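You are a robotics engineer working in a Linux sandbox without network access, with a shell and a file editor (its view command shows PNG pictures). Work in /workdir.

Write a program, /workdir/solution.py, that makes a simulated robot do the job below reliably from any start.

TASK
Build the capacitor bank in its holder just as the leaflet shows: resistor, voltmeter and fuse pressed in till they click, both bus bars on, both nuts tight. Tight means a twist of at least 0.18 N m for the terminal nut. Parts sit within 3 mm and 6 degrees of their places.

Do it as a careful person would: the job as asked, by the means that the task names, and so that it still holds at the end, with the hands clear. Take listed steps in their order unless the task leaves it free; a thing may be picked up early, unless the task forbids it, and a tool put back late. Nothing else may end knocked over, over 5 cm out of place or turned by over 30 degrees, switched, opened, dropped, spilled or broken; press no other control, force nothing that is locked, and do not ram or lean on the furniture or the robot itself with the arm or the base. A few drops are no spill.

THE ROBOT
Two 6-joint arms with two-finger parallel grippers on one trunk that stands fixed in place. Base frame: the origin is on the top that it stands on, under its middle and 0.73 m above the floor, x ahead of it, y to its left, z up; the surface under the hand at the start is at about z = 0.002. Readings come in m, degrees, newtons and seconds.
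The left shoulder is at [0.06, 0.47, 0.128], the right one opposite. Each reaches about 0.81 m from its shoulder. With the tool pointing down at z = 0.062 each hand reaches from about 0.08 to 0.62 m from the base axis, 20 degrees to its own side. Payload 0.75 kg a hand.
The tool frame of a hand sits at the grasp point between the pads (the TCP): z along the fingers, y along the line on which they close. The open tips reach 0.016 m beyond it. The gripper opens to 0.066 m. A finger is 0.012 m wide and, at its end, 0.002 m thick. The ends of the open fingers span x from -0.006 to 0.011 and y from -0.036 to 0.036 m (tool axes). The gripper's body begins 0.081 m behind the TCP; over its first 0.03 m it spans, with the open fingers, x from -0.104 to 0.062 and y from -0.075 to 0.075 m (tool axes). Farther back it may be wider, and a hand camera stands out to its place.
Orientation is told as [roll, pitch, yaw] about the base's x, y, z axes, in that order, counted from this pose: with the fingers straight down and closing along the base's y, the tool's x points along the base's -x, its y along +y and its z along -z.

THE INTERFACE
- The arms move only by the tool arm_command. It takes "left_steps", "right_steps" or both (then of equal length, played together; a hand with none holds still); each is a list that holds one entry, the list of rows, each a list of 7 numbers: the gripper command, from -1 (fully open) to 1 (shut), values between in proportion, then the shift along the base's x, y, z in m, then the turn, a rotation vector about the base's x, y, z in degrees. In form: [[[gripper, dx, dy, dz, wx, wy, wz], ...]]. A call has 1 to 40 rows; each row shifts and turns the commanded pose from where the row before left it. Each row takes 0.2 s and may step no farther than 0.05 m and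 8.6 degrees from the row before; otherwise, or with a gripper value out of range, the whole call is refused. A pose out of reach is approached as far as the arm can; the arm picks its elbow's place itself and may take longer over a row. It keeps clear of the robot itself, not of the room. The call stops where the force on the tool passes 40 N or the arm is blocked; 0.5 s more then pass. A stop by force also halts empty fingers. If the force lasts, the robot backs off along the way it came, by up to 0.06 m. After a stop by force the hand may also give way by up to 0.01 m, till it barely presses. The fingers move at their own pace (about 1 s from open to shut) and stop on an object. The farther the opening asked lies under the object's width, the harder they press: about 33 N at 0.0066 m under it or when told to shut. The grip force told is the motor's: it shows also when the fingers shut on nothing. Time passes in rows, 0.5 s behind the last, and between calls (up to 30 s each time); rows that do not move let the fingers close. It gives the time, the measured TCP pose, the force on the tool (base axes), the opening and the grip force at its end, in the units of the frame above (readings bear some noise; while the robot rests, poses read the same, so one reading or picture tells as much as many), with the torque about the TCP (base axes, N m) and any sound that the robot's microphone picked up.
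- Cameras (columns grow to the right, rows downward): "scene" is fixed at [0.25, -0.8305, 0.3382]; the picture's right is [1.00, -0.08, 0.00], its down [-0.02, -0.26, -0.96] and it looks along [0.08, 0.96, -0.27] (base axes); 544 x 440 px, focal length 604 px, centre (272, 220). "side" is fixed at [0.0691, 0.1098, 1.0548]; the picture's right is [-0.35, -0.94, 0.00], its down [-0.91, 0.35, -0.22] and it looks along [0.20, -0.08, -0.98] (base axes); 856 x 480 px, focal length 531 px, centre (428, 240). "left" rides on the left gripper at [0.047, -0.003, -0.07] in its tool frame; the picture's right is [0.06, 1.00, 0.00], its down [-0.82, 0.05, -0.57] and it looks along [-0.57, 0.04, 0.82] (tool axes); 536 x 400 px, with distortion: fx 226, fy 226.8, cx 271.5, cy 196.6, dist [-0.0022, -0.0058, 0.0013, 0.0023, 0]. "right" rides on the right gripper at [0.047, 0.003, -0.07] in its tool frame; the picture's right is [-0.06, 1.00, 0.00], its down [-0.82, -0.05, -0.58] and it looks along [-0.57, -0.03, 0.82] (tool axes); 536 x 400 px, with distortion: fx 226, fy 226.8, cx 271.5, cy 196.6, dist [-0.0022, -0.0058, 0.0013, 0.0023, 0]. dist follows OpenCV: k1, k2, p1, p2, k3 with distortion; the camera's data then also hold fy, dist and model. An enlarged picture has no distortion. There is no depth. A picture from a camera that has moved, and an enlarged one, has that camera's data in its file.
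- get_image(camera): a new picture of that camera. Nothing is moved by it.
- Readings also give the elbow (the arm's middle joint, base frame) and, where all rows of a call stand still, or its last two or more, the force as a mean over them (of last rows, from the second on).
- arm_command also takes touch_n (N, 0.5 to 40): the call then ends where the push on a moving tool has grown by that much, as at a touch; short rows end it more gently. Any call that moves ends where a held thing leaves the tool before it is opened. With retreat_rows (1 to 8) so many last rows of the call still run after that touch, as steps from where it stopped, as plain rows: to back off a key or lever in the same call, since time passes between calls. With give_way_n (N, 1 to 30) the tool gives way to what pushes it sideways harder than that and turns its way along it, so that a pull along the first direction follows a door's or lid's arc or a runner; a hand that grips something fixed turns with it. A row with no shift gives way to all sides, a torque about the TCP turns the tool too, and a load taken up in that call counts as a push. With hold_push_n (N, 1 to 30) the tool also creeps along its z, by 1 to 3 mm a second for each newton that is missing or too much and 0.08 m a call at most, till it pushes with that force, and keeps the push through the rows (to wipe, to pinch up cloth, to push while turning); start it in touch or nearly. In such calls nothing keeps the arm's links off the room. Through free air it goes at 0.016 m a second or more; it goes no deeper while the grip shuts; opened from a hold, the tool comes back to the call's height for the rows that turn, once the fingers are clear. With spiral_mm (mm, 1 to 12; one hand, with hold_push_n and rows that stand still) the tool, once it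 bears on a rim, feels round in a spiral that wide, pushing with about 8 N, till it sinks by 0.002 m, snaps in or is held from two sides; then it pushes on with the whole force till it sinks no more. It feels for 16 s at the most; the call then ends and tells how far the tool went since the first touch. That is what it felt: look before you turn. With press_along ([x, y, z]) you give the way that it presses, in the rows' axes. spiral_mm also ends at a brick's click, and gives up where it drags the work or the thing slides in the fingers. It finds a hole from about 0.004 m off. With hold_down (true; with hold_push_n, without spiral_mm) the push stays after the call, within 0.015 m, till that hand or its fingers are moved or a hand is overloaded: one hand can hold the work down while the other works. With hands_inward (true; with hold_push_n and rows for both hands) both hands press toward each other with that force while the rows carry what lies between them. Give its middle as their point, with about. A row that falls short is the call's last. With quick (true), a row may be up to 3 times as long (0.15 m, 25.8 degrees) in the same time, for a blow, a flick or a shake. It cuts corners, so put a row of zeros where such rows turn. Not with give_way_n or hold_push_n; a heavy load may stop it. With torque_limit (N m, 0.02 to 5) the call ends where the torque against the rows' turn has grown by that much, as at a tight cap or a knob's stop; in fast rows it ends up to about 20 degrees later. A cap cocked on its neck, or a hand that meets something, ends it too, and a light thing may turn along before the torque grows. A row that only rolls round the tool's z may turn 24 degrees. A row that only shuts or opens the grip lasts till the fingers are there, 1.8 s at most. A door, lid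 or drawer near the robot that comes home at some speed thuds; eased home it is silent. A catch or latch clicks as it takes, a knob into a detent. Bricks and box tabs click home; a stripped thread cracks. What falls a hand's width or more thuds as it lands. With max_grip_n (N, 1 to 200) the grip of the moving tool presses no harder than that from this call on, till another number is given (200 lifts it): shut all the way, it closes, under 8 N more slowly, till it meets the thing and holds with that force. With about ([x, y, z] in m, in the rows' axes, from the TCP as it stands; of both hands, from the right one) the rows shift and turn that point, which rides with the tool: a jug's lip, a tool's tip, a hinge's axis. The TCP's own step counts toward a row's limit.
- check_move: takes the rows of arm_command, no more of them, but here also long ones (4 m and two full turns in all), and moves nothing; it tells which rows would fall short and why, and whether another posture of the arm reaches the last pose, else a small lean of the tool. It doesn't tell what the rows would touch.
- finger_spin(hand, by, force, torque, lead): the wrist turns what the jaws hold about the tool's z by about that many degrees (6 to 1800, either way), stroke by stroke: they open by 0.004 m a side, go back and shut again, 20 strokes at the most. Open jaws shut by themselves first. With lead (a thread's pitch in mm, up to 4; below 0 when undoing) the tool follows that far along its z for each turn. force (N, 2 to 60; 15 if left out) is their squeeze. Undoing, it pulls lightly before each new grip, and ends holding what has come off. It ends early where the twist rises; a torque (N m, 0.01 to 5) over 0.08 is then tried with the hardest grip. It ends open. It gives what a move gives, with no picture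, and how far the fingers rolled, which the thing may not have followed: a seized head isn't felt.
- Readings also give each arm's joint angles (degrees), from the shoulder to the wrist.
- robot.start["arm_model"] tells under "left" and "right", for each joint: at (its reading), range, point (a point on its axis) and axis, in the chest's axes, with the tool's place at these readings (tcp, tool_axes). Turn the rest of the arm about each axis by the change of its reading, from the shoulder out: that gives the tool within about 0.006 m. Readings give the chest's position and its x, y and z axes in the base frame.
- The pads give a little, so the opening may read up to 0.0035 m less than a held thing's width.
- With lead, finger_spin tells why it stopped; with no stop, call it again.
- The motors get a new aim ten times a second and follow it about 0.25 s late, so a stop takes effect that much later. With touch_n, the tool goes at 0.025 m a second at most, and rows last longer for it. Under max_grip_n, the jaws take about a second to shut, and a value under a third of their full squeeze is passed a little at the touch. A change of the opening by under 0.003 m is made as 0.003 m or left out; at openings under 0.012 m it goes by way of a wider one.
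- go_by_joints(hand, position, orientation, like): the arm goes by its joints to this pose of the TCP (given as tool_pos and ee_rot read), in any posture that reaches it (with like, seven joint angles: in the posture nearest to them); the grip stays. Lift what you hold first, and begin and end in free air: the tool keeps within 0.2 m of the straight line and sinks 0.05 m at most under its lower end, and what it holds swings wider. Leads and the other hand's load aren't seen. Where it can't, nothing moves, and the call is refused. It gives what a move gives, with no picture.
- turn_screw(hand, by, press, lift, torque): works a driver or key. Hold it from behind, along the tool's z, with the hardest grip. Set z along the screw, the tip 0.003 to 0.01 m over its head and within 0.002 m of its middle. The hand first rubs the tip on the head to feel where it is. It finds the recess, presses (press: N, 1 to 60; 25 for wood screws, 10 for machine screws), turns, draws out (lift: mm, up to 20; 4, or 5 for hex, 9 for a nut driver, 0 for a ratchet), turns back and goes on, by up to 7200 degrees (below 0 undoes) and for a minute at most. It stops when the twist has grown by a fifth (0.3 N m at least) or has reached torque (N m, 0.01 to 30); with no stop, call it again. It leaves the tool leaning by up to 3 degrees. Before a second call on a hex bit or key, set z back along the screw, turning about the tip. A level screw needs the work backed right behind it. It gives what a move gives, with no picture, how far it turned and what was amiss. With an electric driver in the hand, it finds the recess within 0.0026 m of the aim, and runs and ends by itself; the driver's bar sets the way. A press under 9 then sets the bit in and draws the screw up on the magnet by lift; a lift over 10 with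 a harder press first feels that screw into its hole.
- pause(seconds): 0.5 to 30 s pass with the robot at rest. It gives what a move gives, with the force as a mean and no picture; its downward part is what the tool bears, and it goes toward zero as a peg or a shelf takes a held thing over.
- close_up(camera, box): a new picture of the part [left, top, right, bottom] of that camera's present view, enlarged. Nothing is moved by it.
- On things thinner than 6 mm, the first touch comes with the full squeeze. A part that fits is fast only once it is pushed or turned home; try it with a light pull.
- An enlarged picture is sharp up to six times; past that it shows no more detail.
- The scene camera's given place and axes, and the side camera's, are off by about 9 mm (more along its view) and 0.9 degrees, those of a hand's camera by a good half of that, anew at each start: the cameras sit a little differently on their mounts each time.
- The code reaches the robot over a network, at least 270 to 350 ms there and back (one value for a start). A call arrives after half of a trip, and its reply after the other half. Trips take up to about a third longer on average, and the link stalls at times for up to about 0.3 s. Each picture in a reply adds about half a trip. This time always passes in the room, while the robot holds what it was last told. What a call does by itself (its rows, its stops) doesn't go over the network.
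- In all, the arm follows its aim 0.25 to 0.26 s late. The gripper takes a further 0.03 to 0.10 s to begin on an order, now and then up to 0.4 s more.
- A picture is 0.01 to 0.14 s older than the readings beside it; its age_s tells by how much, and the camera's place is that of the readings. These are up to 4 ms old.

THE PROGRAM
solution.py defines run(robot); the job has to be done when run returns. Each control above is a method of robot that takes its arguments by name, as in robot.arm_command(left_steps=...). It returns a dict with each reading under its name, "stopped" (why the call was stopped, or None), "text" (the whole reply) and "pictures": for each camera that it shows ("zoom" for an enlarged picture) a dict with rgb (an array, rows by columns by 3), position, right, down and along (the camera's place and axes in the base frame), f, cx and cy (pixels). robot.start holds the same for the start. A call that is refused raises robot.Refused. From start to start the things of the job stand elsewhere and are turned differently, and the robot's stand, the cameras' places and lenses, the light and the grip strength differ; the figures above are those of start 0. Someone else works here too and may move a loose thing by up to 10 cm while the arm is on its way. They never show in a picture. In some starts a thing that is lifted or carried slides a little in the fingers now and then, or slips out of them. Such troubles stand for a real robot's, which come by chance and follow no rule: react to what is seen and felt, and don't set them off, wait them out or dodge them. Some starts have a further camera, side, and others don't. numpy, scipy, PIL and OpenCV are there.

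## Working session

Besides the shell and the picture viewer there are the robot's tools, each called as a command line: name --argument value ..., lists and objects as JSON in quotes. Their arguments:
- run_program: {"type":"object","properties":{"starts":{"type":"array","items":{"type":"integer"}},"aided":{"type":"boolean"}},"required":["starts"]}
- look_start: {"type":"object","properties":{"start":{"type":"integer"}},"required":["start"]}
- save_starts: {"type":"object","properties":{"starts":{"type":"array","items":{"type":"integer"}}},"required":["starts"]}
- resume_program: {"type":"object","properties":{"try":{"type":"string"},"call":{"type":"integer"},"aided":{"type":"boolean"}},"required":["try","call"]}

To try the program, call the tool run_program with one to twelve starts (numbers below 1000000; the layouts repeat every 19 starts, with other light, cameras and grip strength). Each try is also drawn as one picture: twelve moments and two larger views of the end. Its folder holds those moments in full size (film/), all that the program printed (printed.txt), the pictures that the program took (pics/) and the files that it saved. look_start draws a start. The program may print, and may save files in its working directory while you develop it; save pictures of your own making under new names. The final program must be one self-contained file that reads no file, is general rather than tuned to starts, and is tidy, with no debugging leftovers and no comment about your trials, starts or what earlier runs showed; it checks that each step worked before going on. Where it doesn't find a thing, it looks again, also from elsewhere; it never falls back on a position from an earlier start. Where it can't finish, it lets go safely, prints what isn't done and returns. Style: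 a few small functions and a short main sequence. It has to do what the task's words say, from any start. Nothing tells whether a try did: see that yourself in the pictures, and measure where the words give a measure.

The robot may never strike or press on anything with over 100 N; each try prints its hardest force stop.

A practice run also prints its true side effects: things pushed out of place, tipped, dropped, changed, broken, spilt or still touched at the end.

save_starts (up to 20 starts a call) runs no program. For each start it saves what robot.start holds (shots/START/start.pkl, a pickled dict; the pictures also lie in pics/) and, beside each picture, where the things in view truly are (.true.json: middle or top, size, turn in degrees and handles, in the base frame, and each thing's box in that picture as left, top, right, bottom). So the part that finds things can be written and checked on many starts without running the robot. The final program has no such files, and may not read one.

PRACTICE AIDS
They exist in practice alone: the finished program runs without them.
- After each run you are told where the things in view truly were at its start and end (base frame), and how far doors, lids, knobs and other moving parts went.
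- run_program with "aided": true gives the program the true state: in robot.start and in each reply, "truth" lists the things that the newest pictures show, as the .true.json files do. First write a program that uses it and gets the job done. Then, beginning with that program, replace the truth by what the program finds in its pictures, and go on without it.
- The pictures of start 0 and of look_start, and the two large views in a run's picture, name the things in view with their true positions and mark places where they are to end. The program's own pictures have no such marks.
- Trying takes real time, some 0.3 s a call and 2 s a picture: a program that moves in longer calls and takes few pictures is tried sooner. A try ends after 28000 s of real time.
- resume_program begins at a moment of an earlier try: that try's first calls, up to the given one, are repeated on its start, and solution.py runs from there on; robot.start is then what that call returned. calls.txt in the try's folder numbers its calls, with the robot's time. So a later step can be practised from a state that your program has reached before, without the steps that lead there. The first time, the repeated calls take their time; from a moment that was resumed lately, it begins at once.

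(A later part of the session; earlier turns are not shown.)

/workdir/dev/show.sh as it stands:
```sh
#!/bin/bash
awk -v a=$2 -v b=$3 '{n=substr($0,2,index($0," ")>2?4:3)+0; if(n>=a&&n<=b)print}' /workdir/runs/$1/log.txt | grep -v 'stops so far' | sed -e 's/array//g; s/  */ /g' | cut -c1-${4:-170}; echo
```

run_program --starts '[333,334,323,322,340,341,342,343,344,345,346,347]' --aided true

```text
start 333: the program ran to its end; ended at 1743 s after 872 calls; force stops 0; side effects: none; picture: runs/040_start333/film.png
truly, at the start (base frame, m): can capacitor middle [0.33, 0.267, 0.037], turned -60.0 degrees; can capacitor middle [0.117, 0.33, 0.035], turned 8.0 degrees; can capacitor middle [0.249, 0.198, 0.037], turned -117.0 degrees; can capacitor middle [0.132, 0.242, 0.035], turned 14.0 degrees; red bus bar middle [0.261, -0.026, 0.016], turned -87.0 degrees; black bus bar middle [0.161, -0.057, 0.014], turned 75.0 degrees; terminal nut middle [0.459, 0.125, 0.011], turned 131.0 degrees; terminal nut middle [0.358, -0.147, 0.011], turned 82.0 degrees; voltmeter middle [0.458, -0.093, 0.014], turned 130.0 degrees; bleed resistor middle [0.481, -0.221, 0.01], turned 34.0 degrees; fuse cartridge middle [0.267, -0.26, 0.011], turned -91.0 degrees; brass spacer middle [0.265, -0.32, 0.015], turned -90.0 degrees; thrust collar middle [0.335, -0.32, 0.007], turned -90.0 degrees; thumb nut middle [0.405, -0.32, 0.011], turned -90.0 degrees; leaflet middle [0.622, 0.091, 0.133], turned -92.0 degrees; green stator coil middle [0.335, -0.385, 0.013], turned -40.0 degrees
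truly, at the end (base frame, m): can capacitor middle [0.369, 0.141, 0.045], turned -90.0 degrees; can capacitor middle [0.369, -0.021, 0.045], turned -92.0 degrees; can capacitor middle [0.369, 0.087, 0.045], turned -90.0 degrees; can capacitor middle [0.369, 0.033, 0.045], turned -90.0 degrees; red bus bar middle [0.383, 0.033, 0.087], turned -90.0 degrees; black bus bar middle [0.363, 0.087, 0.087], turned 90.0 degrees; terminal nut middle [0.362, 0.195, 0.085], turned 82.0 degrees; terminal nut middle [0.382, -0.075, 0.085], turned 109.0 degrees; voltmeter middle [0.314, 0.06, 0.022], turned -90.0 degrees; bleed resistor middle [0.314, 0.145, 0.022], turned -89.0 degrees; fuse cartridge middle [0.314, -0.025, 0.026], turned 13.0 degrees; white stator coil middle [0.335, -0.455, 0.013], turned 160.0 degrees; yellow stator coil middle [0.265, -0.455, 0.013], turned -90.0 degrees; white stator coil middle [0.405, -0.455, 0.013], turned 10.0 degrees; green stator coil middle [0.335, -0.385, 0.013], turned -40.0 degrees; green stator coil middle [0.265, -0.385, 0.013], turned 110.0 degrees
stale red bar
stale black bar
stale voltmeter
induced drop fuse
trying again: induced drop
The capacitor bank is built.

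start 334: the program ran to its end; ended at 2074 s after 1029 calls; force stops 0; side effects: none; picture: runs/040_start334/film.png
truly, at the start (base frame, m): can capacitor middle [0.333, 0.255, 0.037], turned -84.0 degrees; can capacitor middle [0.443, 0.182, 0.037], turned 138.0 degrees; can capacitor middle [0.091, 0.095, 0.035], turned 114.0 degrees; can capacitor middle [0.367, 0.169, 0.037], turned -119.0 degrees; red bus bar middle [0.156, -0.083, 0.015], turned -113.0 degrees; black bus bar middle [0.256, 0.064, 0.016], turned 91.0 degrees; terminal nut middle [0.179, -0.271, 0.009], turned -5.0 degrees; terminal nut middle [0.448, -0.035, 0.011], turned 15.0 degrees; voltmeter middle [0.371, -0.252, 0.014], turned -126.0 degrees; bleed resistor middle [0.489, -0.29, 0.01], turned -91.0 degrees; fuse cartridge middle [0.247, -0.16, 0.011], turned 67.0 degrees; thumb nut middle [0.405, -0.42, 0.011], turned -90.0 degrees; yellow stator coil middle [0.405, -0.485, 0.013], turned 60.0 degrees; thrust collar middle [0.335, -0.42, 0.007], turned -90.0 degrees; green stator coil middle [0.335, -0.485, 0.013], turned -40.0 degrees; brass spacer middle [0.265, -0.42, 0.015], turned -90.0 degrees
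truly, at the end (base frame, m): can capacitor middle [0.369, 0.041, 0.045], turned -91.0 degrees; can capacitor middle [0.369, -0.013, 0.045], turned -90.0 degrees; can capacitor middle [0.369, -0.121, 0.045], turned -90.0 degrees; can capacitor middle [0.369, -0.067, 0.045], turned -90.0 degrees; red bus bar middle [0.383, -0.068, 0.087], turned -90.0 degrees; black bus bar middle [0.362, -0.014, 0.087], turned 90.0 degrees; terminal nut middle [0.382, -0.175, 0.085], turned 15.0 degrees; terminal nut middle [0.362, 0.095, 0.085], turned 157.0 degrees; voltmeter middle [0.314, -0.04, 0.022], turned -90.0 degrees; bleed resistor middle [0.314, 0.045, 0.021], turned -90.0 degrees; fuse cartridge middle [0.314, -0.125, 0.026], turned 37.0 degrees; clamp nut middle [0.306, 0.58, 0.074], turned -90.0 degrees; clamp bridge middle [0.26, 0.58, 0.072], turned -90.0 degrees; clamp nut middle [0.214, 0.58, 0.074], turned -90.0 degrees; green stator coil middle [0.335, -0.485, 0.013], turned -40.0 degrees; burnt coil middle [0.26, 0.58, 0.035], turned -90.0 degrees
stale black bar
stale red bar
stale can
induced drop resistor
trying again: induced drop
trying again: the resistor is not where it was
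induced drop voltmeter
trying again: induced drop
The capacitor bank is built.

start 323: the program ran to its end; ended at 2052 s after 996 calls; force stops 0; side effects: none; picture: runs/040_start323/film.png
truly, at the start (base frame, m): can capacitor middle [0.422, 0.191, 0.037], turned -121.0 degrees; can capacitor middle [0.342, 0.359, 0.037], turned 107.0 degrees; can capacitor middle [0.256, 0.254, 0.037], turned 20.0 degrees; can capacitor middle [0.335, 0.184, 0.037], turned -83.0 degrees; red bus bar middle [0.227, -0.156, 0.016], turned -87.0 degrees; black bus bar middle [0.168, 0.006, 0.014], turned -82.0 degrees; terminal nut middle [0.452, -0.238, 0.011], turned 72.0 degrees; terminal nut middle [0.31, -0.291, 0.011], turned 160.0 degrees; voltmeter middle [0.475, -0.177, 0.014], turned 139.0 degrees; bleed resistor middle [0.477, -0.033, 0.01], turned 145.0 degrees; fuse cartridge middle [0.453, -0.293, 0.011], turned -143.0 degrees; brass spacer middle [0.265, -0.42, 0.015], turned -90.0 degrees; leaflet middle [0.624, -0.012, 0.133], turned -88.0 degrees; thrust collar middle [0.335, -0.42, 0.007], turned -90.0 degrees; thumb nut middle [0.405, -0.42, 0.011], turned -90.0 degrees; green stator coil middle [0.335, -0.485, 0.013], turned -40.0 degrees
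truly, at the end (base frame, m): can capacitor middle [0.369, 0.041, 0.045], turned -90.0 degrees; can capacitor middle [0.369, -0.067, 0.045], turned -90.0 degrees; can capacitor middle [0.369, -0.121, 0.045], turned -90.0 degrees; can capacitor middle [0.369, -0.013, 0.045], turned -90.0 degrees; red bus bar middle [0.383, -0.067, 0.087], turned -90.0 degrees; black bus bar middle [0.363, -0.014, 0.087], turned 90.0 degrees; terminal nut middle [0.382, -0.175, 0.085], turned 20.0 degrees; terminal nut middle [0.362, 0.095, 0.085], turned 155.0 degrees; voltmeter middle [0.314, -0.04, 0.022], turned -90.0 degrees; bleed resistor middle [0.314, 0.045, 0.021], turned -90.0 degrees; fuse cartridge middle [0.314, -0.125, 0.026], turned 88.0 degrees; clamp nut middle [0.306, 0.58, 0.074], turned -90.0 degrees; clamp bridge middle [0.26, 0.58, 0.072], turned -90.0 degrees; clamp nut middle [0.214, 0.58, 0.074], turned -90.0 degrees; green stator coil middle [0.335, -0.485, 0.013], turned -40.0 degrees; burnt coil middle [0.26, 0.58, 0.035], turned -90.0 degrees
stale red bar
stale black bar
stale nut
induced drop fuse
trying again: induced drop
induced drop black bar
trying again: induced drop
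induced drop nut
trying again: induced drop
trying again: the left hand was stopped on its way (stopped in row 25 (left hand): the held thing left the tool; the commanded pose is now the measured one)
The capacitor bank is built.

start 322: the program ran to its end; ended at 2131 s after 1056 calls; force stops 0; side effects: none; picture: runs/040_start322/film.png
truly, at the start (base frame, m): can capacitor middle [0.357, 0.256, 0.037], turned -173.0 degrees; can capacitor middle [0.466, 0.193, 0.037], turned 4.0 degrees; can capacitor middle [0.104, 0.078, 0.035], turned 168.0 degrees; can capacitor middle [0.17, 0.288, 0.036], turned -164.0 degrees; red bus bar middle [0.177, -0.069, 0.014], turned -96.0 degrees; black bus bar middle [0.257, 0.009, 0.016], turned 90.0 degrees; terminal nut middle [0.459, -0.125, 0.011], turned -35.0 degrees; terminal nut middle [0.462, -0.188, 0.011], turned 148.0 degrees; voltmeter middle [0.237, -0.207, 0.014], turned 105.0 degrees; bleed resistor middle [0.443, -0.277, 0.01], turned 57.0 degrees; fuse cartridge middle [0.387, -0.354, 0.011], turned 69.0 degrees; brass spacer middle [0.265, -0.42, 0.015], turned -90.0 degrees; thrust collar middle [0.335, -0.42, 0.007], turned -90.0 degrees; leaflet middle [0.611, -0.041, 0.133], turned -90.0 degrees; thumb nut middle [0.405, -0.42, 0.011], turned -90.0 degrees; green stator coil middle [0.335, -0.485, 0.013], turned -40.0 degrees
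truly, at the end (base frame, m): can capacitor middle [0.369, 0.041, 0.045], turned -90.0 degrees; can capacitor middle [0.369, -0.121, 0.045], turned -89.0 degrees; can capacitor middle [0.369, -0.067, 0.045], turned -89.0 degrees; can capacitor middle [0.369, -0.013, 0.045], turned -90.0 degrees; red bus bar middle [0.382, -0.066, 0.087], turned -90.0 degrees; black bus bar middle [0.362, -0.013, 0.087], turned 90.0 degrees; terminal nut middle [0.362, 0.095, 0.085], turned 138.0 degrees; terminal nut middle [0.382, -0.175, 0.085], turned -99.0 degrees; voltmeter middle [0.314, -0.04, 0.022], turned -90.0 degrees; bleed resistor middle [0.314, 0.045, 0.021], turned -90.0 degrees; fuse cartridge middle [0.314, -0.125, 0.026], turned -83.0 degrees; clamp nut middle [0.306, 0.58, 0.074], turned -90.0 degrees; clamp bridge middle [0.26, 0.58, 0.072], turned -90.0 degrees; clamp nut middle [0.214, 0.58, 0.074], turned -90.0 degrees; green stator coil middle [0.335, -0.485, 0.013], turned -40.0 degrees; burnt coil middle [0.26, 0.58, 0.035], turned -90.0 degrees
stale black bar
stale red bar
stale nut
induced drop resistor
trying again: induced drop
trying again: the left hand was stopped on its way (stopped in row 4 (left hand): the held thing left the tool; the commanded pose is now the measured one)
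trying again: the can is not where it was
The capacitor bank is built.

start 340: the program ran to its end; ended at 1828 s after 867 calls; force stops 0; side effects: none; picture: runs/040_start340/film.png
truly, at the start (base frame, m): can capacitor middle [0.317, 0.44, 0.037], turned 30.0 degrees; can capacitor middle [0.461, 0.229, 0.037], turned 137.0 degrees; can capacitor middle [0.343, 0.325, 0.037], turned -104.0 degrees; can capacitor middle [0.435, 0.324, 0.037], turned -128.0 degrees; red bus bar middle [0.27, -0.095, 0.016], turned -78.0 degrees; black bus bar middle [0.208, 0.188, 0.016], turned 118.0 degrees; terminal nut middle [0.183, -0.122, 0.009], turned 87.0 degrees; terminal nut middle [0.467, -0.104, 0.011], turned -1.0 degrees; voltmeter middle [0.388, -0.253, 0.014], turned 12.0 degrees; bleed resistor middle [0.47, 0.083, 0.01], turned -152.0 degrees; fuse cartridge middle [0.449, -0.058, 0.011], turned 146.0 degrees; thrust collar middle [0.335, -0.32, 0.007], turned -90.0 degrees; thumb nut middle [0.405, -0.32, 0.011], turned -90.0 degrees; leaflet middle [0.619, 0.021, 0.133], turned -90.0 degrees; brass spacer middle [0.265, -0.32, 0.015], turned -90.0 degrees; green stator coil middle [0.335, -0.385, 0.013], turned -40.0 degrees
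truly, at the end (base frame, m): can capacitor middle [0.369, -0.021, 0.045], turned -89.0 degrees; can capacitor middle [0.369, 0.087, 0.045], turned -89.0 degrees; can capacitor middle [0.369, 0.033, 0.045], turned -90.0 degrees; can capacitor middle [0.369, 0.141, 0.045], turned -90.0 degrees; red bus bar middle [0.382, 0.032, 0.087], turned -90.0 degrees; black bus bar middle [0.361, 0.087, 0.087], turned 90.0 degrees; terminal nut middle [0.362, 0.195, 0.085], turned 59.0 degrees; terminal nut middle [0.382, -0.075, 0.085], turned -85.0 degrees; voltmeter middle [0.314, 0.06, 0.022], turned -90.0 degrees; bleed resistor middle [0.314, 0.145, 0.021], turned -89.0 degrees; fuse cartridge middle [0.314, -0.025, 0.026], turned -61.0 degrees; white stator coil middle [0.335, -0.455, 0.013], turned 160.0 degrees; yellow stator coil middle [0.265, -0.455, 0.013], turned -90.0 degrees; green stator coil middle [0.335, -0.385, 0.013], turned -40.0 degrees; white stator coil middle [0.405, -0.455, 0.013], turned 10.0 degrees; green stator coil middle [0.265, -0.385, 0.013], turned 110.0 degrees
stale black bar
stale nut
stale red bar
trying again: the resistor is not where it was
The capacitor bank is built.

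start 341: the program ran to its end; ended at 1870 s after 909 calls; force stops 0; side effects: none; picture: runs/040_start341/film.png
truly, at the start (base frame, m): can capacitor middle [0.357, 0.256, 0.037], turned -173.0 degrees; can capacitor middle [0.466, 0.193, 0.037], turned 4.0 degrees; can capacitor middle [0.104, 0.078, 0.035], turned 168.0 degrees; can capacitor middle [0.17, 0.288, 0.036], turned -164.0 degrees; red bus bar middle [0.177, -0.069, 0.014], turned -96.0 degrees; black bus bar middle [0.257, 0.009, 0.016], turned 90.0 degrees; terminal nut middle [0.459, -0.125, 0.011], turned -35.0 degrees; terminal nut middle [0.462, -0.188, 0.011], turned 148.0 degrees; voltmeter middle [0.237, -0.207, 0.014], turned 105.0 degrees; bleed resistor middle [0.443, -0.277, 0.01], turned 57.0 degrees; fuse cartridge middle [0.387, -0.354, 0.011], turned 69.0 degrees; thrust collar middle [0.335, -0.42, 0.007], turned -90.0 degrees; brass spacer middle [0.265, -0.42, 0.015], turned -90.0 degrees; thumb nut middle [0.405, -0.42, 0.011], turned -90.0 degrees; green stator coil middle [0.335, -0.485, 0.013], turned -40.0 degrees; leaflet middle [0.611, -0.041, 0.133], turned -90.0 degrees
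truly, at the end (base frame, m): can capacitor middle [0.369, -0.013, 0.045], turned -90.0 degrees; can capacitor middle [0.369, 0.041, 0.045], turned -89.0 degrees; can capacitor middle [0.369, -0.121, 0.045], turned -90.0 degrees; can capacitor middle [0.369, -0.067, 0.045], turned -90.0 degrees; red bus bar middle [0.383, -0.066, 0.087], turned -90.0 degrees; black bus bar middle [0.362, -0.012, 0.087], turned 90.0 degrees; terminal nut middle [0.362, 0.095, 0.085], turned 107.0 degrees; terminal nut middle [0.382, -0.175, 0.085], turned -112.0 degrees; voltmeter middle [0.314, -0.04, 0.022], turned -90.0 degrees; bleed resistor middle [0.314, 0.045, 0.022], turned -90.0 degrees; fuse cartridge middle [0.314, -0.125, 0.026], turned 13.0 degrees; clamp nut middle [0.306, 0.58, 0.074], turned -90.0 degrees; clamp bridge middle [0.26, 0.58, 0.072], turned -90.0 degrees; clamp nut middle [0.214, 0.58, 0.074], turned -90.0 degrees; burnt coil middle [0.26, 0.58, 0.035], turned -90.0 degrees; green stator coil middle [0.335, -0.485, 0.013], turned -40.0 degrees
stale red bar
stale black bar
stale can
induced drop resistor
trying again: induced drop
induced drop fuse
trying again: induced drop
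trying again: the can is not where it was
induced drop black bar
trying again: induced drop
The capacitor bank is built.

start 342: the program ran to its end; ended at 450 s after 177 calls; force stops 0; side effects: none; picture: runs/040_start342/film.png
truly, at the start (base frame, m): can capacitor middle [0.422, 0.191, 0.037], turned -121.0 degrees; can capacitor middle [0.342, 0.359, 0.037], turned 107.0 degrees; can capacitor middle [0.256, 0.254, 0.037], turned 20.0 degrees; can capacitor middle [0.335, 0.184, 0.037], turned -83.0 degrees; red bus bar middle [0.227, -0.156, 0.016], turned -87.0 degrees; black bus bar middle [0.168, 0.006, 0.014], turned -82.0 degrees; terminal nut middle [0.452, -0.238, 0.011], turned 72.0 degrees; terminal nut middle [0.31, -0.291, 0.011], turned 160.0 degrees; voltmeter middle [0.475, -0.177, 0.014], turned 139.0 degrees; bleed resistor middle [0.477, -0.033, 0.01], turned 145.0 degrees; fuse cartridge middle [0.453, -0.293, 0.011], turned -143.0 degrees; leaflet middle [0.624, -0.012, 0.133], turned -88.0 degrees; brass spacer middle [0.265, -0.42, 0.015], turned -90.0 degrees; thrust collar middle [0.335, -0.42, 0.007], turned -90.0 degrees; thumb nut middle [0.405, -0.42, 0.011], turned -90.0 degrees; green stator coil middle [0.335, -0.485, 0.013], turned -40.0 degrees
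truly, at the end (base frame, m): can capacitor middle [0.422, 0.191, 0.037], turned -121.0 degrees; can capacitor middle [0.342, 0.359, 0.037], turned 107.0 degrees; can capacitor middle [0.256, 0.254, 0.037], turned 20.0 degrees; can capacitor middle [0.335, 0.184, 0.037], turned -83.0 degrees; red bus bar middle [0.227, -0.156, 0.016], turned -87.0 degrees; black bus bar middle [0.168, 0.006, 0.014], turned -82.0 degrees; terminal nut middle [0.452, -0.238, 0.011], turned 72.0 degrees; terminal nut middle [0.31, -0.291, 0.011], turned 160.0 degrees; voltmeter middle [0.475, -0.177, 0.014], turned 139.0 degrees; bleed resistor middle [0.287, 0.042, 0.019], turned 42.0 degrees; fuse cartridge middle [0.453, -0.293, 0.011], turned -143.0 degrees; clamp nut middle [0.306, 0.58, 0.074], turned -90.0 degrees; clamp bridge middle [0.26, 0.58, 0.072], turned -90.0 degrees; clamp nut middle [0.214, 0.58, 0.074], turned -90.0 degrees; green stator coil middle [0.335, -0.485, 0.013], turned -40.0 degrees; burnt coil middle [0.26, 0.58, 0.035], turned -90.0 degrees
stale red bar
stale nut
stale black bar
induced drop resistor
trying again: induced drop
Stopped, as no resistor is found within reach. Not fitted: resistor, voltmeter, fuse, can, can, can, can, black bar, red bar, nut, nut

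start 343: the program ran to its end; ended at 2219 s after 1073 calls; force stops 0; side effects: none; picture: runs/040_start343/film.png
truly, at the start (base frame, m): can capacitor middle [0.189, -0.075, 0.036], turned -161.0 degrees; can capacitor middle [0.477, 0.073, 0.037], turned 73.0 degrees; can capacitor middle [0.458, 0.191, 0.037], turned -19.0 degrees; can capacitor middle [0.544, 0.244, 0.035], turned 162.0 degrees; red bus bar middle [0.079, -0.194, 0.014], turned 95.0 degrees; black bus bar middle [0.207, 0.191, 0.016], turned 74.0 degrees; terminal nut middle [0.259, -0.232, 0.011], turned -79.0 degrees; terminal nut middle [0.378, -0.243, 0.011], turned -77.0 degrees; voltmeter middle [0.258, -0.075, 0.014], turned 62.0 degrees; bleed resistor middle [0.209, 0.025, 0.01], turned -17.0 degrees; fuse cartridge middle [0.472, -0.002, 0.011], turned 109.0 degrees; thumb nut middle [0.405, -0.42, 0.011], turned -90.0 degrees; thrust collar middle [0.335, -0.42, 0.007], turned -90.0 degrees; brass spacer middle [0.265, -0.42, 0.015], turned -90.0 degrees; leaflet middle [0.626, -0.063, 0.133], turned -92.0 degrees; green stator coil middle [0.335, -0.485, 0.013], turned -40.0 degrees
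truly, at the end (base frame, m): can capacitor middle [0.369, -0.121, 0.045], turned -90.0 degrees; can capacitor middle [0.369, -0.067, 0.045], turned -90.0 degrees; can capacitor middle [0.369, 0.041, 0.045], turned -90.0 degrees; can capacitor middle [0.369, -0.013, 0.045], turned -89.0 degrees; red bus bar middle [0.382, -0.066, 0.087], turned -90.0 degrees; black bus bar middle [0.362, -0.014, 0.087], turned 90.0 degrees; terminal nut middle [0.362, 0.095, 0.085], turned -86.0 degrees; terminal nut middle [0.382, -0.175, 0.085], turned 97.0 degrees; voltmeter middle [0.314, -0.04, 0.022], turned -91.0 degrees; bleed resistor middle [0.314, 0.045, 0.021], turned -91.0 degrees; fuse cartridge middle [0.314, -0.125, 0.026], turned -123.0 degrees; green stator coil middle [0.335, -0.485, 0.013], turned -40.0 degrees; green stator coil middle [0.265, -0.485, 0.013], turned 110.0 degrees; brass spacer middle [0.265, -0.42, 0.015], turned -90.0 degrees; thrust collar middle [0.335, -0.42, 0.007], turned -90.0 degrees; leaflet middle [0.494, 0.6, 0.133], turned -90.0 degrees
stale can
stale black bar
stale voltmeter
induced drop fuse
trying again: induced drop
trying again: the can is not where it was
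induced drop nut
trying again: induced drop
The capacitor bank is built.

start 344: the program ran to its end; ended at 1835 s after 903 calls; force stops 1, the hardest at 48 N; side effects: none; picture: runs/040_start344/film.png
truly, at the start (base frame, m): can capacitor middle [0.113, 0.009, 0.035], turned 173.0 degrees; can capacitor middle [0.157, 0.135, 0.035], turned -119.0 degrees; can capacitor middle [0.559, 0.282, 0.035], turned 47.0 degrees; can capacitor middle [0.355, 0.266, 0.037], turned -54.0 degrees; red bus bar middle [0.174, -0.162, 0.015], turned 107.0 degrees; black bus bar middle [0.231, 0.166, 0.016], turned 98.0 degrees; terminal nut middle [0.317, -0.163, 0.011], turned -119.0 degrees; terminal nut middle [0.428, -0.141, 0.011], turned 155.0 degrees; voltmeter middle [0.353, -0.259, 0.014], turned 171.0 degrees; bleed resistor middle [0.472, 0.084, 0.01], turned 120.0 degrees; fuse cartridge middle [0.402, -0.194, 0.011], turned 176.0 degrees; thrust collar middle [0.335, -0.37, 0.007], turned -90.0 degrees; brass spacer middle [0.265, -0.37, 0.015], turned -90.0 degrees; thumb nut middle [0.405, -0.37, 0.011], turned -90.0 degrees; green stator coil middle [0.335, -0.435, 0.013], turned -40.0 degrees; yellow stator coil middle [0.405, -0.435, 0.013], turned 60.0 degrees
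truly, at the end (base frame, m): can capacitor middle [0.369, -0.071, 0.045], turned -90.0 degrees; can capacitor middle [0.369, -0.017, 0.045], turned -89.0 degrees; can capacitor middle [0.369, 0.037, 0.045], turned -89.0 degrees; can capacitor middle [0.369, 0.091, 0.045], turned -90.0 degrees; red bus bar middle [0.383, -0.016, 0.087], turned -90.0 degrees; black bus bar middle [0.362, 0.036, 0.087], turned 90.0 degrees; terminal nut middle [0.362, 0.145, 0.085], turned -68.0 degrees; terminal nut middle [0.382, -0.125, 0.085], turned 59.0 degrees; voltmeter middle [0.314, 0.01, 0.022], turned -90.0 degrees; bleed resistor middle [0.314, 0.095, 0.022], turned -91.0 degrees; fuse cartridge middle [0.314, -0.075, 0.026], turned -38.0 degrees; clamp nut middle [0.306, 0.63, 0.074], turned -90.0 degrees; clamp bridge middle [0.26, 0.63, 0.072], turned -90.0 degrees; green stator coil middle [0.335, -0.435, 0.013], turned -40.0 degrees; white stator coil middle [0.335, -0.505, 0.013], turned 160.0 degrees; clamp nut middle [0.214, 0.63, 0.074], turned -90.0 degrees
stale can
stale nut
stale black bar
trying again: the resistor is not where it was
induced drop red bar
trying again: induced drop
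The capacitor bank is built.

start 345: the program ran to its end; ended at 1970 s after 954 calls; force stops 0; side effects: none; picture: runs/040_start345/film.png
truly, at the start (base frame, m): can capacitor middle [0.464, -0.062, 0.037], turned -163.0 degrees; can capacitor middle [0.307, 0.267, 0.037], turned -130.0 degrees; can capacitor middle [0.385, 0.211, 0.037], turned 114.0 degrees; can capacitor middle [0.095, 0.025, 0.035], turned 18.0 degrees; red bus bar middle [0.453, -0.267, 0.016], turned 83.0 degrees; black bus bar middle [0.473, 0.112, 0.016], turned -84.0 degrees; terminal nut middle [0.216, -0.309, 0.011], turned 130.0 degrees; terminal nut middle [0.069, -0.17, 0.009], turned -108.0 degrees; voltmeter middle [0.202, -0.172, 0.014], turned -61.0 degrees; bleed resistor middle [0.235, -0.029, 0.01], turned -73.0 degrees; fuse cartridge middle [0.376, -0.291, 0.011], turned -164.0 degrees; thumb nut middle [0.405, -0.42, 0.011], turned -90.0 degrees; thrust collar middle [0.335, -0.42, 0.007], turned -90.0 degrees; brass spacer middle [0.265, -0.42, 0.015], turned -90.0 degrees; yellow stator coil middle [0.405, -0.485, 0.013], turned 60.0 degrees; green stator coil middle [0.335, -0.485, 0.013], turned -40.0 degrees
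truly, at the end (base frame, m): can capacitor middle [0.369, -0.121, 0.045], turned -88.0 degrees; can capacitor middle [0.369, -0.013, 0.045], turned -89.0 degrees; can capacitor middle [0.369, 0.041, 0.045], turned -90.0 degrees; can capacitor middle [0.369, -0.067, 0.045], turned -90.0 degrees; red bus bar middle [0.383, -0.066, 0.087], turned -90.0 degrees; black bus bar middle [0.361, -0.013, 0.087], turned 90.0 degrees; terminal nut middle [0.382, -0.175, 0.085], turned 155.0 degrees; terminal nut middle [0.362, 0.095, 0.085], turned 155.0 degrees; voltmeter middle [0.314, -0.04, 0.022], turned -90.0 degrees; bleed resistor middle [0.314, 0.045, 0.021], turned -90.0 degrees; fuse cartridge middle [0.314, -0.125, 0.026], turned -3.0 degrees; clamp nut middle [0.306, 0.58, 0.074], turned -90.0 degrees; clamp bridge middle [0.26, 0.58, 0.072], turned -90.0 degrees; clamp nut middle [0.214, 0.58, 0.074], turned -90.0 degrees; green stator coil middle [0.335, -0.485, 0.013], turned -40.0 degrees; green stator coil middle [0.265, -0.485, 0.013], turned 110.0 degrees
stale can
stale red bar
stale voltmeter
induced drop fuse
trying again: induced drop
The capacitor bank is built.

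start 346: the program ran to its end; ended at 818 s after 358 calls; force stops 0; side effects: none; picture: runs/040_start346/film.png
truly, at the start (base frame, m): can capacitor middle [0.484, -0.155, 0.037], turned -89.0 degrees; can capacitor middle [0.445, 0.048, 0.037], turned 150.0 degrees; can capacitor middle [0.44, 0.168, 0.037], turned 146.0 degrees; can capacitor middle [0.152, 0.126, 0.035], turned -65.0 degrees; red bus bar middle [0.252, -0.338, 0.016], turned 91.0 degrees; black bus bar middle [0.118, -0.202, 0.014], turned 123.0 degrees; terminal nut middle [0.455, -0.321, 0.011], turned 178.0 degrees; terminal nut middle [0.36, -0.315, 0.011], turned -86.0 degrees; voltmeter middle [0.47, -0.46, 0.014], turned 173.0 degrees; bleed resistor middle [0.466, -0.066, 0.01], turned -26.0 degrees; fuse cartridge middle [0.48, -0.373, 0.011], turned 177.0 degrees; clamp nut middle [0.306, 0.48, 0.074], turned -90.0 degrees; clamp bridge middle [0.26, 0.48, 0.072], turned -90.0 degrees; clamp nut middle [0.214, 0.48, 0.074], turned -90.0 degrees; burnt coil middle [0.26, 0.48, 0.035], turned -90.0 degrees; leaflet middle [0.494, 0.5, 0.133], turned -90.0 degrees
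truly, at the end (base frame, m): can capacitor middle [0.484, -0.155, 0.037], turned -89.0 degrees; can capacitor middle [0.445, 0.048, 0.037], turned 150.0 degrees; can capacitor middle [0.44, 0.168, 0.037], turned 146.0 degrees; can capacitor middle [0.152, 0.126, 0.035], turned -65.0 degrees; red bus bar middle [0.252, -0.338, 0.016], turned 91.0 degrees; black bus bar middle [0.117, -0.202, 0.014], turned 123.0 degrees; terminal nut middle [0.455, -0.321, 0.011], turned 178.0 degrees; terminal nut middle [0.36, -0.315, 0.011], turned -86.0 degrees; voltmeter middle [0.314, -0.14, 0.022], turned -90.0 degrees; bleed resistor middle [0.314, -0.055, 0.022], turned -90.0 degrees; fuse cartridge middle [0.068, -0.352, 0.009], turned -126.0 degrees; clamp nut middle [0.306, 0.48, 0.074], turned -90.0 degrees; clamp bridge middle [0.26, 0.48, 0.072], turned -90.0 degrees; clamp nut middle [0.214, 0.48, 0.074], turned -90.0 degrees; burnt coil middle [0.26, 0.48, 0.035], turned -90.0 degrees; leaflet middle [0.494, 0.5, 0.133], turned -90.0 degrees
stale can
stale nut
stale fuse
trying again: the right hand was stopped on its way (stopped in row 22 (right hand): the held thing left the tool; the commanded pose is now the measured one)
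Stopped, as no fuse is found within reach. Not fitted: fuse, can, can, can, can, black bar, red bar, nut, nut

start 347: the program ran to its end; ended at 1923 s after 963 calls; force stops 1, the hardest at 63 N; side effects: none; picture: runs/040_start347/film.png
truly, at the start (base frame, m): can capacitor middle [0.222, -0.033, 0.037], turned 80.0 degrees; can capacitor middle [0.377, 0.302, 0.037], turned 18.0 degrees; can capacitor middle [0.308, 0.221, 0.037], turned 136.0 degrees; can capacitor middle [0.46, 0.307, 0.037], turned -47.0 degrees; red bus bar middle [0.119, -0.136, 0.015], turned 27.0 degrees; black bus bar middle [0.102, 0.116, 0.015], turned 10.0 degrees; terminal nut middle [0.472, 0.028, 0.011], turned -104.0 degrees; terminal nut middle [0.434, -0.308, 0.011], turned -134.0 degrees; voltmeter middle [0.276, -0.237, 0.014], turned 1.0 degrees; bleed resistor middle [0.459, -0.033, 0.01], turned 147.0 degrees; fuse cartridge middle [0.445, 0.116, 0.011], turned 69.0 degrees; brass spacer middle [0.265, -0.37, 0.015], turned -90.0 degrees; thrust collar middle [0.335, -0.37, 0.007], turned -90.0 degrees; thumb nut middle [0.405, -0.37, 0.011], turned -90.0 degrees; leaflet middle [0.616, -0.071, 0.133], turned -92.0 degrees; green stator coil middle [0.335, -0.435, 0.013], turned -40.0 degrees
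truly, at the end (base frame, m): can capacitor middle [0.368, -0.071, 0.045], turned -90.0 degrees; can capacitor middle [0.368, 0.037, 0.045], turned -89.0 degrees; can capacitor middle [0.368, -0.017, 0.045], turned -90.0 degrees; can capacitor middle [0.368, 0.091, 0.045], turned -89.0 degrees; red bus bar middle [0.381, -0.016, 0.087], turned -90.0 degrees; black bus bar middle [0.361, 0.037, 0.087], turned 89.0 degrees; terminal nut middle [0.362, 0.145, 0.085], turned -134.0 degrees; terminal nut middle [0.382, -0.125, 0.085], turned 13.0 degrees; voltmeter middle [0.314, 0.01, 0.022], turned -90.0 degrees; bleed resistor middle [0.314, 0.095, 0.022], turned -90.0 degrees; fuse cartridge middle [0.314, -0.075, 0.026], turned 93.0 degrees; clamp nut middle [0.306, 0.63, 0.074], turned -90.0 degrees; clamp bridge middle [0.26, 0.63, 0.072], turned -90.0 degrees; white stator coil middle [0.335, -0.505, 0.013], turned 160.0 degrees; green stator coil middle [0.335, -0.435, 0.013], turned -40.0 degrees; yellow stator coil middle [0.265, -0.505, 0.013], turned -90.0 degrees
stale can
stale black bar
stale red bar
induced drop voltmeter
trying again: induced drop
trying again: the fuse is not where it was
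trying again: the right hand was stopped on its way (stopped in row 7 (right hand): the held thing left the tool; the commanded pose is now the measured one)
trying again: the left hand was stopped on its way (stopped in row 5 (left hand): the held thing left the tool; the commanded pose is now the measured one)
induced drop nut
trying again: induced drop
The capacitor bank is built.
```

```bash
cd /workdir; f() { grep -v "fit examine\|likest\|trim miss\|  roll" runs/$1/log.txt | awk -v a=$2 -v b=$3 '{n=substr($0,2,4)+0; if(n>=a && n<=b)print}' | sed -e 's/array//g; s/  */ /g' | cut -c1-190; }; f 040_start342 100 200 | head -70; echo; f 040_start346 225 360 | head -70
```

```text
[102 260.4] opening 0 -> 20.8 force 31.6 tool moved [-0.3 -0.2 0.2 0.1 -0.2 -0. ]
[103 262.2] TRUTH bleed resistor [476. -30. 22.] 145.0 90
[104 262.2] fit check_hold resistor share 0.99 moved [-0.5 -0.4 0.1 0.1 -0.1 -0.2] at [470.6 -45. 22. ]
[104 262.2] held [ 0.1 0.1 0.6 0.1 -0.8 0. ] 0.0208
[106 268.7] fit check_hold resistor share 0.97 moved [ 0.1 -0.2 0.1 0.1 -0.2 -0.2] at [231.2 109.6 114.2]
[106 268.7] held [ 0.3 0.1 0.7 0.1 -1.1 0.1] 0.0208
[107 272.1] TRUTH bleed resistor [233. 103. 25.] 24.0 92
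[109 274.6] TRUTH bleed resistor [233. 103. 20.] 25.0 92
[110 276.0] TRUTH bleed resistor [233. 102. 17.] 25.0 91
[112 278.7] TRUTH bleed resistor [233. 103. 11.] 25.0 90
[116 284.2] pushed False [1.8 0.7]
[117 285.6] opening 32 -> 31.9 force 0.1 tool moved [ 0.6 0.2 -0. -0.2 0.1 0.3]
[119 287.7] fit look_at resistor share 0.99 moved [ 0.3 0.4 -0.1 0.2 0.3 0.3] at [231.1 109. 9.3]
[119 287.7] RESULT [0.1 0.7 1.2 0.2 0.9 0.3] (([234., 102., 10.]), [(26.0, 90)]) goal [235. 100. 8.6]
[122 304.0] fit review can share 0.75 moved [-1. 0.2 0. -0. 0.3 -0.2] at [429.2 184.7 3. ]
[122 304.0] fit review can share 0.99 moved [ 0.1 0.2 0.2 -0.3 -0.3 -0. ] at [342.6 179.5 3.3]
[122 304.0] fit review black bar share 0.00 moved [0. 0. 0. 0. 0. 0.] at [168.4 3.6 -1. ]
[122 304.0] fit review can share 0.96 moved [ 1.4 -0.4 0.2 -0.4 0.6 0.3] at [261.3 254.2 2.1]
[124 306.5] fit review can share 0.81 moved [-1. -0.4 0.1 -0.4 0.1 -0.2] at [428.7 185.1 3.1]
[124 306.5] fit review can share 0.98 moved [-0.2 0.1 0.2 -0.2 -0.3 0.1] at [342.4 179.9 3.3]
[124 306.5] fit review can share 0.96 moved [ 1.2 -0.1 0.5 -0.5 0.6 0.4] at [261. 254.4 2.3]
[124 306.5] CHECKPOINT find call 124
[129 324.1] GLIMPSES black bar (0.17,0.00) (0.17,-0.00)
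[131 329.9] EXAMINE black bar [169.9 4.3 12.3] -> [168.3 3.5 12.5] 97 [-0. -0. 1.] (([168., 6., 14.]), [(-82.0, 0)])
[131 329.9] MISSING []
[131 329.9] CHECKPOINT resistor call 131
[131 329.9] MOVE resistor cost 7.1 right lean -40>50 width 50 from [235.8 99.1 9.3] to [235. 100. 1.] place None
[134 343.9] fit look_at resistor share 0.99 moved [ 0.4 0.8 0.9 -0.6 -0.3 0.9] at [231.8 108.4 10.1]
[134 343.9] lettering 0.054
[134 343.9] lettering 0.025
[136 346.2] fit look_at resistor share 1.00 moved [ 0. -0.4 -0.2 -0.5 0.1 0.7] at [231.8 108.6 9.7]
[136 346.2] lettering 0.053
[136 346.2] lettering 0.025
[140 353.0] TRUTH launcher base [260. 580. 38.] -90.0 0
[144 358.5] opening 0 -> 49.0 force 31.4 tool moved [ 0.7 0.4 -0.1 -0.1 0.1 0.2]
[145 360.3] TRUTH bleed resistor [233. 100. 21.] 26.0 83
[146 360.3] fit check_hold resistor share 1.00 moved [-0.2 -6.4 0. -7.1 0.3 -0.6] at [231.3 106.9 19.7]
[146 360.3] held [-0.2 0.1 2.5 0.6 -6.6 0.1] 0.049
[147 366.8] TRUTH bleed resistor [287. 41. 20.] 40.0 109
[148 368.2] opening 66 -> 65.7 force 0.1 tool moved [-0.4 -0.1 -0.5 -0.2 -0. -0.1]
[149 370.3] opening 0 -> 0.0 force 22.6 tool moved [-0.7 0.1 0. 0. -0.2 -0. ]
[149 370.3] INDUCED DROP resistor 0.89 [240.9 88.5 137.8]
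[149 370.3] TROUBLE Trouble('induced drop') hand [240.9 88.5 137.8] opening 0.0 truth (([287., 42., 19.]), [(42.0, 104)])
[150 372.5] CHECKPOINT find call 150
[155 386.6] GLIMPSES resistor (0.28,0.04) (0.28,0.04) (0.21,-0.20)
[157 390.6] lettering -0.030
[157 390.6] lettering -0.030
[157 390.6] lettering -0.030
[157 390.6] lettering -0.030
[157 390.6] lettering -0.030
[157 390.6] lettering -0.030
[157 390.6] EXAMINE resistor [290.1 34.6 8.7] -> NO
[159 396.6] lettering -0.030
[159 396.6] lettering -0.030
[159 396.6] lettering -0.030
[159 396.6] lettering -0.030
[159 396.6] lettering -0.043
[159 396.6] lettering -0.044
[159 396.6] lettering -0.031
[159 396.6] lettering -0.030
[159 396.6] lettering -0.056
[159 396.6] lettering -0.057
[159 396.6] lettering -0.032
[159 396.6] lettering -0.032
[159 396.6] lettering -0.031
[159 396.6] lettering -0.030
[159 396.6] lettering -0.030
[159 396.6] lettering -0.031
[159 396.6] EXAMINE resistor [ 212. -210. 27.4] -> NO
[172 427.0] GLIMPSES resistor (0.29,0.04) (0.30,0.04)

[225 482.4] TRUTH voltmeter [ 315. -138. 44.] -90.0 3
[227 483.4] fit check_hold voltmeter share 0.88 moved [-0. -0.3 0.2 -0.5 0.2 -0.1] at [ 316. -139.2 31.6]
[227 483.4] held [ 0.4 0. 1.7 -0.5 -0.7 0.2] 0.0248
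[228 483.4] fit place_seen holder share 0.88 moved [ 0.2 -0. -0.2 -0.1 0.1 0.1] at [ 374.1 -139.8 9.8]
[229 486.3] TRUTH voltmeter [ 315. -139. 40.] -90.0 3
[230 487.8] TRUTH voltmeter [ 315. -139. 37.] -90.0 2
[231 489.2] TRUTH voltmeter [ 314. -140. 32.] -90.0 2
[236 496.0] TRUTH voltmeter [ 314. -140. 26.] -90.0 1
[237 497.7] TRUTH voltmeter [ 314. -140. 23.] -90.0 0
[239 501.2] * arm_command None heard: snap
[240 502.2] pushed True [ 0.5 -0. ]
[241 503.7] opening 36 -> 36.0 force 0.0 tool moved [-0.1 0. 0. 0. -0.1 0.1]
[242 505.7] RESULT [0. 0. 0. 0. 0. 0.] (([ 314., -140., 22.]), [(-90.0, 0)]) goal [ 316.1 -139.7 22.3]
[244 515.0] fit review nut share 0.95 moved [ 0.2 -0.8 1. -0.1 0.1 0. ] at [ 457.6 -320.9 4.7]
[244 515.0] fit review nut share 0.00 moved [0. 0. 0. 0. 0. 0.] at [ 362.6 -316.1 4. ]
[246 520.4] fit review black bar share 1.00 moved [-0.8 -0.9 -0.5 0.1 -0.6 -0.4] at [ 117.9 -203.2 -1.6]
[246 520.4] fit review red bar share 0.00 moved [0. 0. 0. 0. 0. 0.] at [ 254.2 -338.8 1.9]
[246 520.4] CHECKPOINT find call 246
[250 529.6] GLIMPSES red bar (0.25,-0.34) (0.25,-0.32)
[252 536.1] EXAMINE red bar [ 255. -339.4 15.8] -> [ 254.2 -338.3 15.3] -89 [-0. 0. 1.] (([ 252., -338., 16.]), [(91.0, 0)])
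[252 536.1] GLIMPSES nut (0.36,-0.31) (0.61,-0.26)
[254 542.5] EXAMINE nut [ 363.5 -314.4 10.7] -> [ 363. -315.9 12.1] 0 [-0. 0. 1.] (([ 360., -315., 11.]), [(-86.0, 0)])
[254 542.5] MISSING []
[254 542.5] CHECKPOINT fuse call 254
[254 542.5] MOVE fuse cost 9.4 right lean 10>10 width 18 from [ 482.5 -372.8 12. ] to [134. -99.5 10. ] place None
[256 552.5] fit look_at fuse share 0.85 moved [ 0.6 1.7 1.1 1. -0.3 0.2] at [ 497.5 -373.9 13.7]
[258 554.9] fit look_at fuse share 0.87 moved [ 0.1 -0.2 -0.1 1.7 0.1 -0.2] at [ 497.5 -374. 13.4]
[263 563.5] TRUTH fuse cartridge [ 480. -374. 11.] -89.0 90
[263 563.5] opening 0 -> 16.4 force 32.4 tool moved [ 0.4 -0.4 0.7 -0.1 0.1 -0.1]
[264 565.4] TRUTH fuse cartridge [ 479. -375. 33.] -69.0 90
[265 565.4] fit check_hold fuse share 0.90 moved [-0. -1.3 -0.7 0.7 0.1 -0. ] at [ 496.8 -374.7 34.1]
[265 565.4] held [ 0. 0. 1.8 -0.1 -0.7 -0.1] 0.0164
[266 571.6] TRUTH fuse cartridge [ 95. -315. 9.] 53.0 90
[266 571.6] * arm_command stopped in row 22 (right hand): the held thing left the tool; the commanded pose is now the measured one stopped in row 22 (right hand): the held thing left the too
[266 571.6] TROUBLE Trouble('the right hand was stopped on its way (stopped in row 22 (right hand): the held thing left the tool; the commanded pose is now the measured one)') hand [ 281.5 -
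[267 573.7] TRUTH fuse cartridge [ 68. -352. 9.] -126.0 90
[267 573.7] CHECKPOINT find call 267
[271 584.1] GLIMPSES fuse 
[285 613.6] GLIMPSES fuse (0.36,-0.51) (0.51,0.05) (0.52,-0.00) (0.52,-0.01)
[287 619.6] EXAMINE fuse [ 342.7 -514.9 10.2] -> NO
[289 626.7] EXAMINE fuse [516.9 61.3 9.7] -> NO
[291 629.9] EXAMINE fuse [521.6 14.6 10.7] -> NO
[293 637.0] EXAMINE fuse [522.2 -26.8 10. ] -> NO
[301 658.4] TRUTH launcher base [260. 480. 38.] -90.0 0
[311 675.3] GLIMPSES fuse (0.48,0.33) (0.36,-0.51) (0.45,-0.46) (0.52,0.01) (0.52,-0.29) (0.52,-0.32) (0.52,-0.01)
[314 688.3] EXAMINE fuse [478. 314.4 11. ] -> NO
[317 698.0] EXAMINE fuse [ 341.8 -515. 10.3] -> NO
[319 701.7] EXAMINE fuse [ 435.7 -463.8 10. ] -> NO
[321 707.9] EXAMINE fuse [521. 29.5 11.9] -> NO
[323 713.0] EXAMINE fuse [ 521.1 -273.3 10.2] -> NO
[325 716.7] EXAMINE fuse [ 520.6 -308.3 11.1] -> NO
[328 732.8] EXAMINE fuse [521.3 7. 11.2] -> NO
[353 786.2] GLIMPSES fuse (0.06,-0.34) (0.06,-0.34) (0.06,-0.34) (0.52,-0.28) (0.52,0.01) (0.52,-0.29) (0.52,0.04) (0.52,0.03) (0.52,0.02) (0.52,0.02) (0.52,0.05) (0.11,0.13) (0.52,-0.27)
[355 793.4] EXAMINE fuse [ 70.9 -352.8 10.5] -> [ 70.2 -352.2 9.9] 144 [-0. -1. -0.] (([ 68., -352., 9.]), [(-126.0, 90)])
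[357 796.6] EXAMINE fuse [ 70.2 -352.2 9.9] -> NO
[357 796.6] MISSING []
[358 817.5] END cpu 113 rss 807
```

```bash
cd /workdir && grep -h "fit review" runs/040_*/log.txt | awk '{for(i=1;i<=NF;i++) if($i=="share") {k=$(i-1); if(k=="bar") k=$(i-2) k; print k, int($(i+1)*10)/10}}' | sort | uniq -c | awk '{a[$2]=a[$2] " " $3 ":" $1} END{for(k in a) print k, a[k]}'; grep -n "force" runs/040_start344/log.txt runs/040_start347/log.txt | grep -v opening | cut -c1-260
```

```text
can  0:44 0.1:1 0.2:1 0.7:6 0.8:12 0.9:55 1:11
blackbar  0:20 0.2:2 0.3:1 0.4:1 0.6:1 0.8:1 0.9:45 1:48
nut  0:47 0.6:2 0.7:1 0.8:10 0.9:15 1:18
redbar  0:24 0.1:1 0.3:3 0.4:1 0.7:3 0.8:3 0.9:39 1:41
fuse  0:4 0.9:8 1:3
voltmeter  0:8 0.3:1 0.8:4 0.9:6
runs/040_start344/log.txt:156:[123  280.8]    * arm_command stopped in row 3 (left hand): the force on the tool passed its limit at 48 N (the readings are from after the stop); the commanded pose is now the measured one stopped in row 3 (left hand): the force 
runs/040_start347/log.txt:874:[751 1471.6]    * arm_command stopped in row 9 (right hand): the force on the tool passed its limit at 63 N (the readings are from after the stop); the commanded pose is now the measured one stopped in row 9 (right hand): the forc
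```

```bash
cd /workdir && dev/show.sh 040_start342 155 180 | grep -v lettering | grep -v "^\[159" | head -50; ls runs/040_start342/fits | grep "^1[5-7].*jpg" | tr '\n' ' '
```

```text
[155 386.6] GLIMPSES resistor (0.28,0.04) (0.28,0.04) (0.21,-0.20)
[157 390.6] likest [0.7, 0.672, 0.671, 0.667, 0.627, 0.625]
[157 390.6] fit examine resistor share 0.77 moved [ 1.4 1.9 -0.7 -0.2 -1.2 0.9] at [286.3 43.3 10.5]
[157 390.6] fit examine resistor share 0.71 moved [ 0.9 0.2 1.8 0.7 -0.5 -1.5] at [291.3 34.7 2.8]
[157 390.6] fit examine resistor share 0.71 moved [-0.9 -0.2 1.8 -0.7 0.5 -1.5] at [291.3 34.7 2.8]
[157 390.6] fit examine resistor share 0.77 moved [-0.5 2.1 -0. -0.1 -1.2 -0.9] at [297.6 24.6 10.7]
[157 390.6] fit examine resistor share 0.72 moved [ 3.6 1.1 1.3 -0.2 -16.1 0.8] at [286.5 42.9 9.7]
[157 390.6] fit examine resistor share 0.66 moved [-2. 1.5 -0.1 -0.2 12.6 -0.8] at [286.5 43.2 10.1]
[157 390.6] fit examine resistor share 0.66 moved [ 0.1 -0.5 1.3 -0.2 -1.7 12. ] at [290.9 34.1 2.3]
[157 390.6] likest [0.761, 0.761, 0.698, 0.695]
[157 390.6] fit examine resistor share 0.68 moved [-0.1 1.4 -1.6 -0.2 -1. -0.5] at [285.9 44.1 11.9]
[157 390.6] fit examine resistor share 0.68 moved [ 0.1 -1.4 -1.6 0.2 1. -0.5] at [285.9 44.1 11.9]
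[157 390.6] EXAMINE resistor [290.1 34.6 8.7] -> NO
[172 427.0] GLIMPSES resistor (0.29,0.04) (0.30,0.04)
[174 434.2] likest [0.795, 0.773, 0.755, 0.743, 0.695, 0.694]
[174 434.2] fit examine resistor share 0.65 moved [-1.4 2.7 -0.7 -0.2 4. -2.2] at [295.1 35.1 11.3]
[174 434.2] fit examine resistor share 0.64 moved [ 0. 2.4 0.5 -0.2 4. 2.2] at [278. 49.4 11. ]
[174 434.2] fit examine resistor share 0.65 moved [ 1.2 2.3 -0.4 -0.2 -9.4 0.1] at [295.1 35.7 10.9]
[174 434.2] fit examine resistor share 0.65 moved [ 2.5 2.1 0.7 -0.1 -9.4 -0.2] at [277.7 49.2 10.7]
[174 434.2] fit examine resistor share 0.59 moved [-0.1 -1.6 0.8 -0.3 -0.7 5.9] at [285.5 41.4 1.8]
[174 434.2] fit examine resistor share 0.59 moved [0.1 1.6 0.8 0.3 0.7 5.9] at [285.5 41.4 1.8]
[174 434.2] fit examine resistor share 0.61 moved [ 0.2 -1.5 0.4 -0.4 -0.7 -9.1] at [285.4 41.7 1.4]
[174 434.2] likest [0.83, 0.83, 0.794, 0.789]
[174 434.2] fit examine resistor share 0.86 moved [-0.4 2.3 -1.8 -0.1 -0.4 -0.6] at [296.2 30.3 17.7]
[174 434.2] fit examine resistor share 0.86 moved [ 0.4 -2.3 -1.8 0.1 0.4 -0.6] at [296.2 30.3 17.7]
[174 434.2] EXAMINE resistor [291. 31.5 8.3] -> [288.7 38.4 17.7] -137 [-0.2 1. -0. ] (([287., 42., 19.]), [(42.0, 104)])
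[176 439.4] likest [0.811, 0.811, 0.792, 0.788, 0.737, 0.737]
[176 439.4] fit examine resistor share 0.65 moved [-0.4 0.6 1. -0.2 7.8 -0.8] at [293. 34.5 9.2]
[176 439.4] fit examine resistor share 0.83 moved [-0. 2.3 -0.5 -0.2 -4.8 2.7] at [295.8 36.4 10.9]
[176 439.4] fit examine resistor share 0.82 moved [ 1.9 2.3 0.7 -0.1 -4.8 -2.7] at [278.2 49.5 10.9]
[176 439.4] fit examine resistor share 0.66 moved [-2.6 0.6 -0.8 0.1 7.7 0.8] at [276. 48.4 9.2]
[176 439.4] fit examine resistor share 0.57 moved [-1.7 2.3 0. 0.1 -0.8 -7.2] at [283.9 40.2 1. ]
[176 439.4] fit examine resistor share 0.57 moved [ 1.7 -2.3 0. -0.1 0.8 -7.2] at [283.9 40.2 1. ]
[176 439.4] fit examine resistor share 0.58 moved [ 3.1 -1.6 0.3 -0.1 0.7 7.8] at [284. 40. 1.3]
[176 439.4] likest [0.802, 0.802, 0.765, 0.761]
[176 439.4] fit examine resistor share 0.65 moved [-0.3 0.6 -0.5 -0. -1.4 0.7] at [295.8 35.8 11.4]
[176 439.4] fit examine resistor share 0.65 moved [ 0.3 -0.6 -0.5 0. 1.4 0.7] at [295.8 35.8 11.4]
[176 439.4] EXAMINE resistor [288.7 38.4 17.7] -> NO
[176 439.4] MISSING []
[177 449.4] END cpu 73 rss 812

157_resis.jpg 157_resisx.jpg 157_resisxx.jpg 157_resisxxx.jpg 157_resisxxxx.jpg 157_resisxxxxx.jpg 157_resisxxxxxx.jpg 157_resisxxxxxxx.jpg 157_resisxxxxxxxx.jpg 159_resis.jpg 159_resisx.jpg 159_resisxx.jpg 159_resisxxx.jpg 159_resisxxxx.jpg 159_resisxxxxx.jpg 159_resisxxxxxx.jpg 159_resisxxxxxxx.jpg 159_resisxxxxxxxx.jpg 174_resis.jpg 174_resisx.jpg 174_resisxx.jpg 174_resisxxx.jpg 174_resisxxxx.jpg 174_resisxxxxx.jpg 174_resisxxxxxx.jpg 174_resisxxxxxxx.jpg 174_resisxxxxxxxx.jpg 176_resis.jpg 176_resisx.jpg 176_resisxx.jpg 176_resisxxx.jpg 176_resisxxxx.jpg 176_resisxxxxx.jpg 176_resisxxxxxx.jpg 176_resisxxxxxxx.jpg 176_resisxxxxxxxx.jpg 
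```

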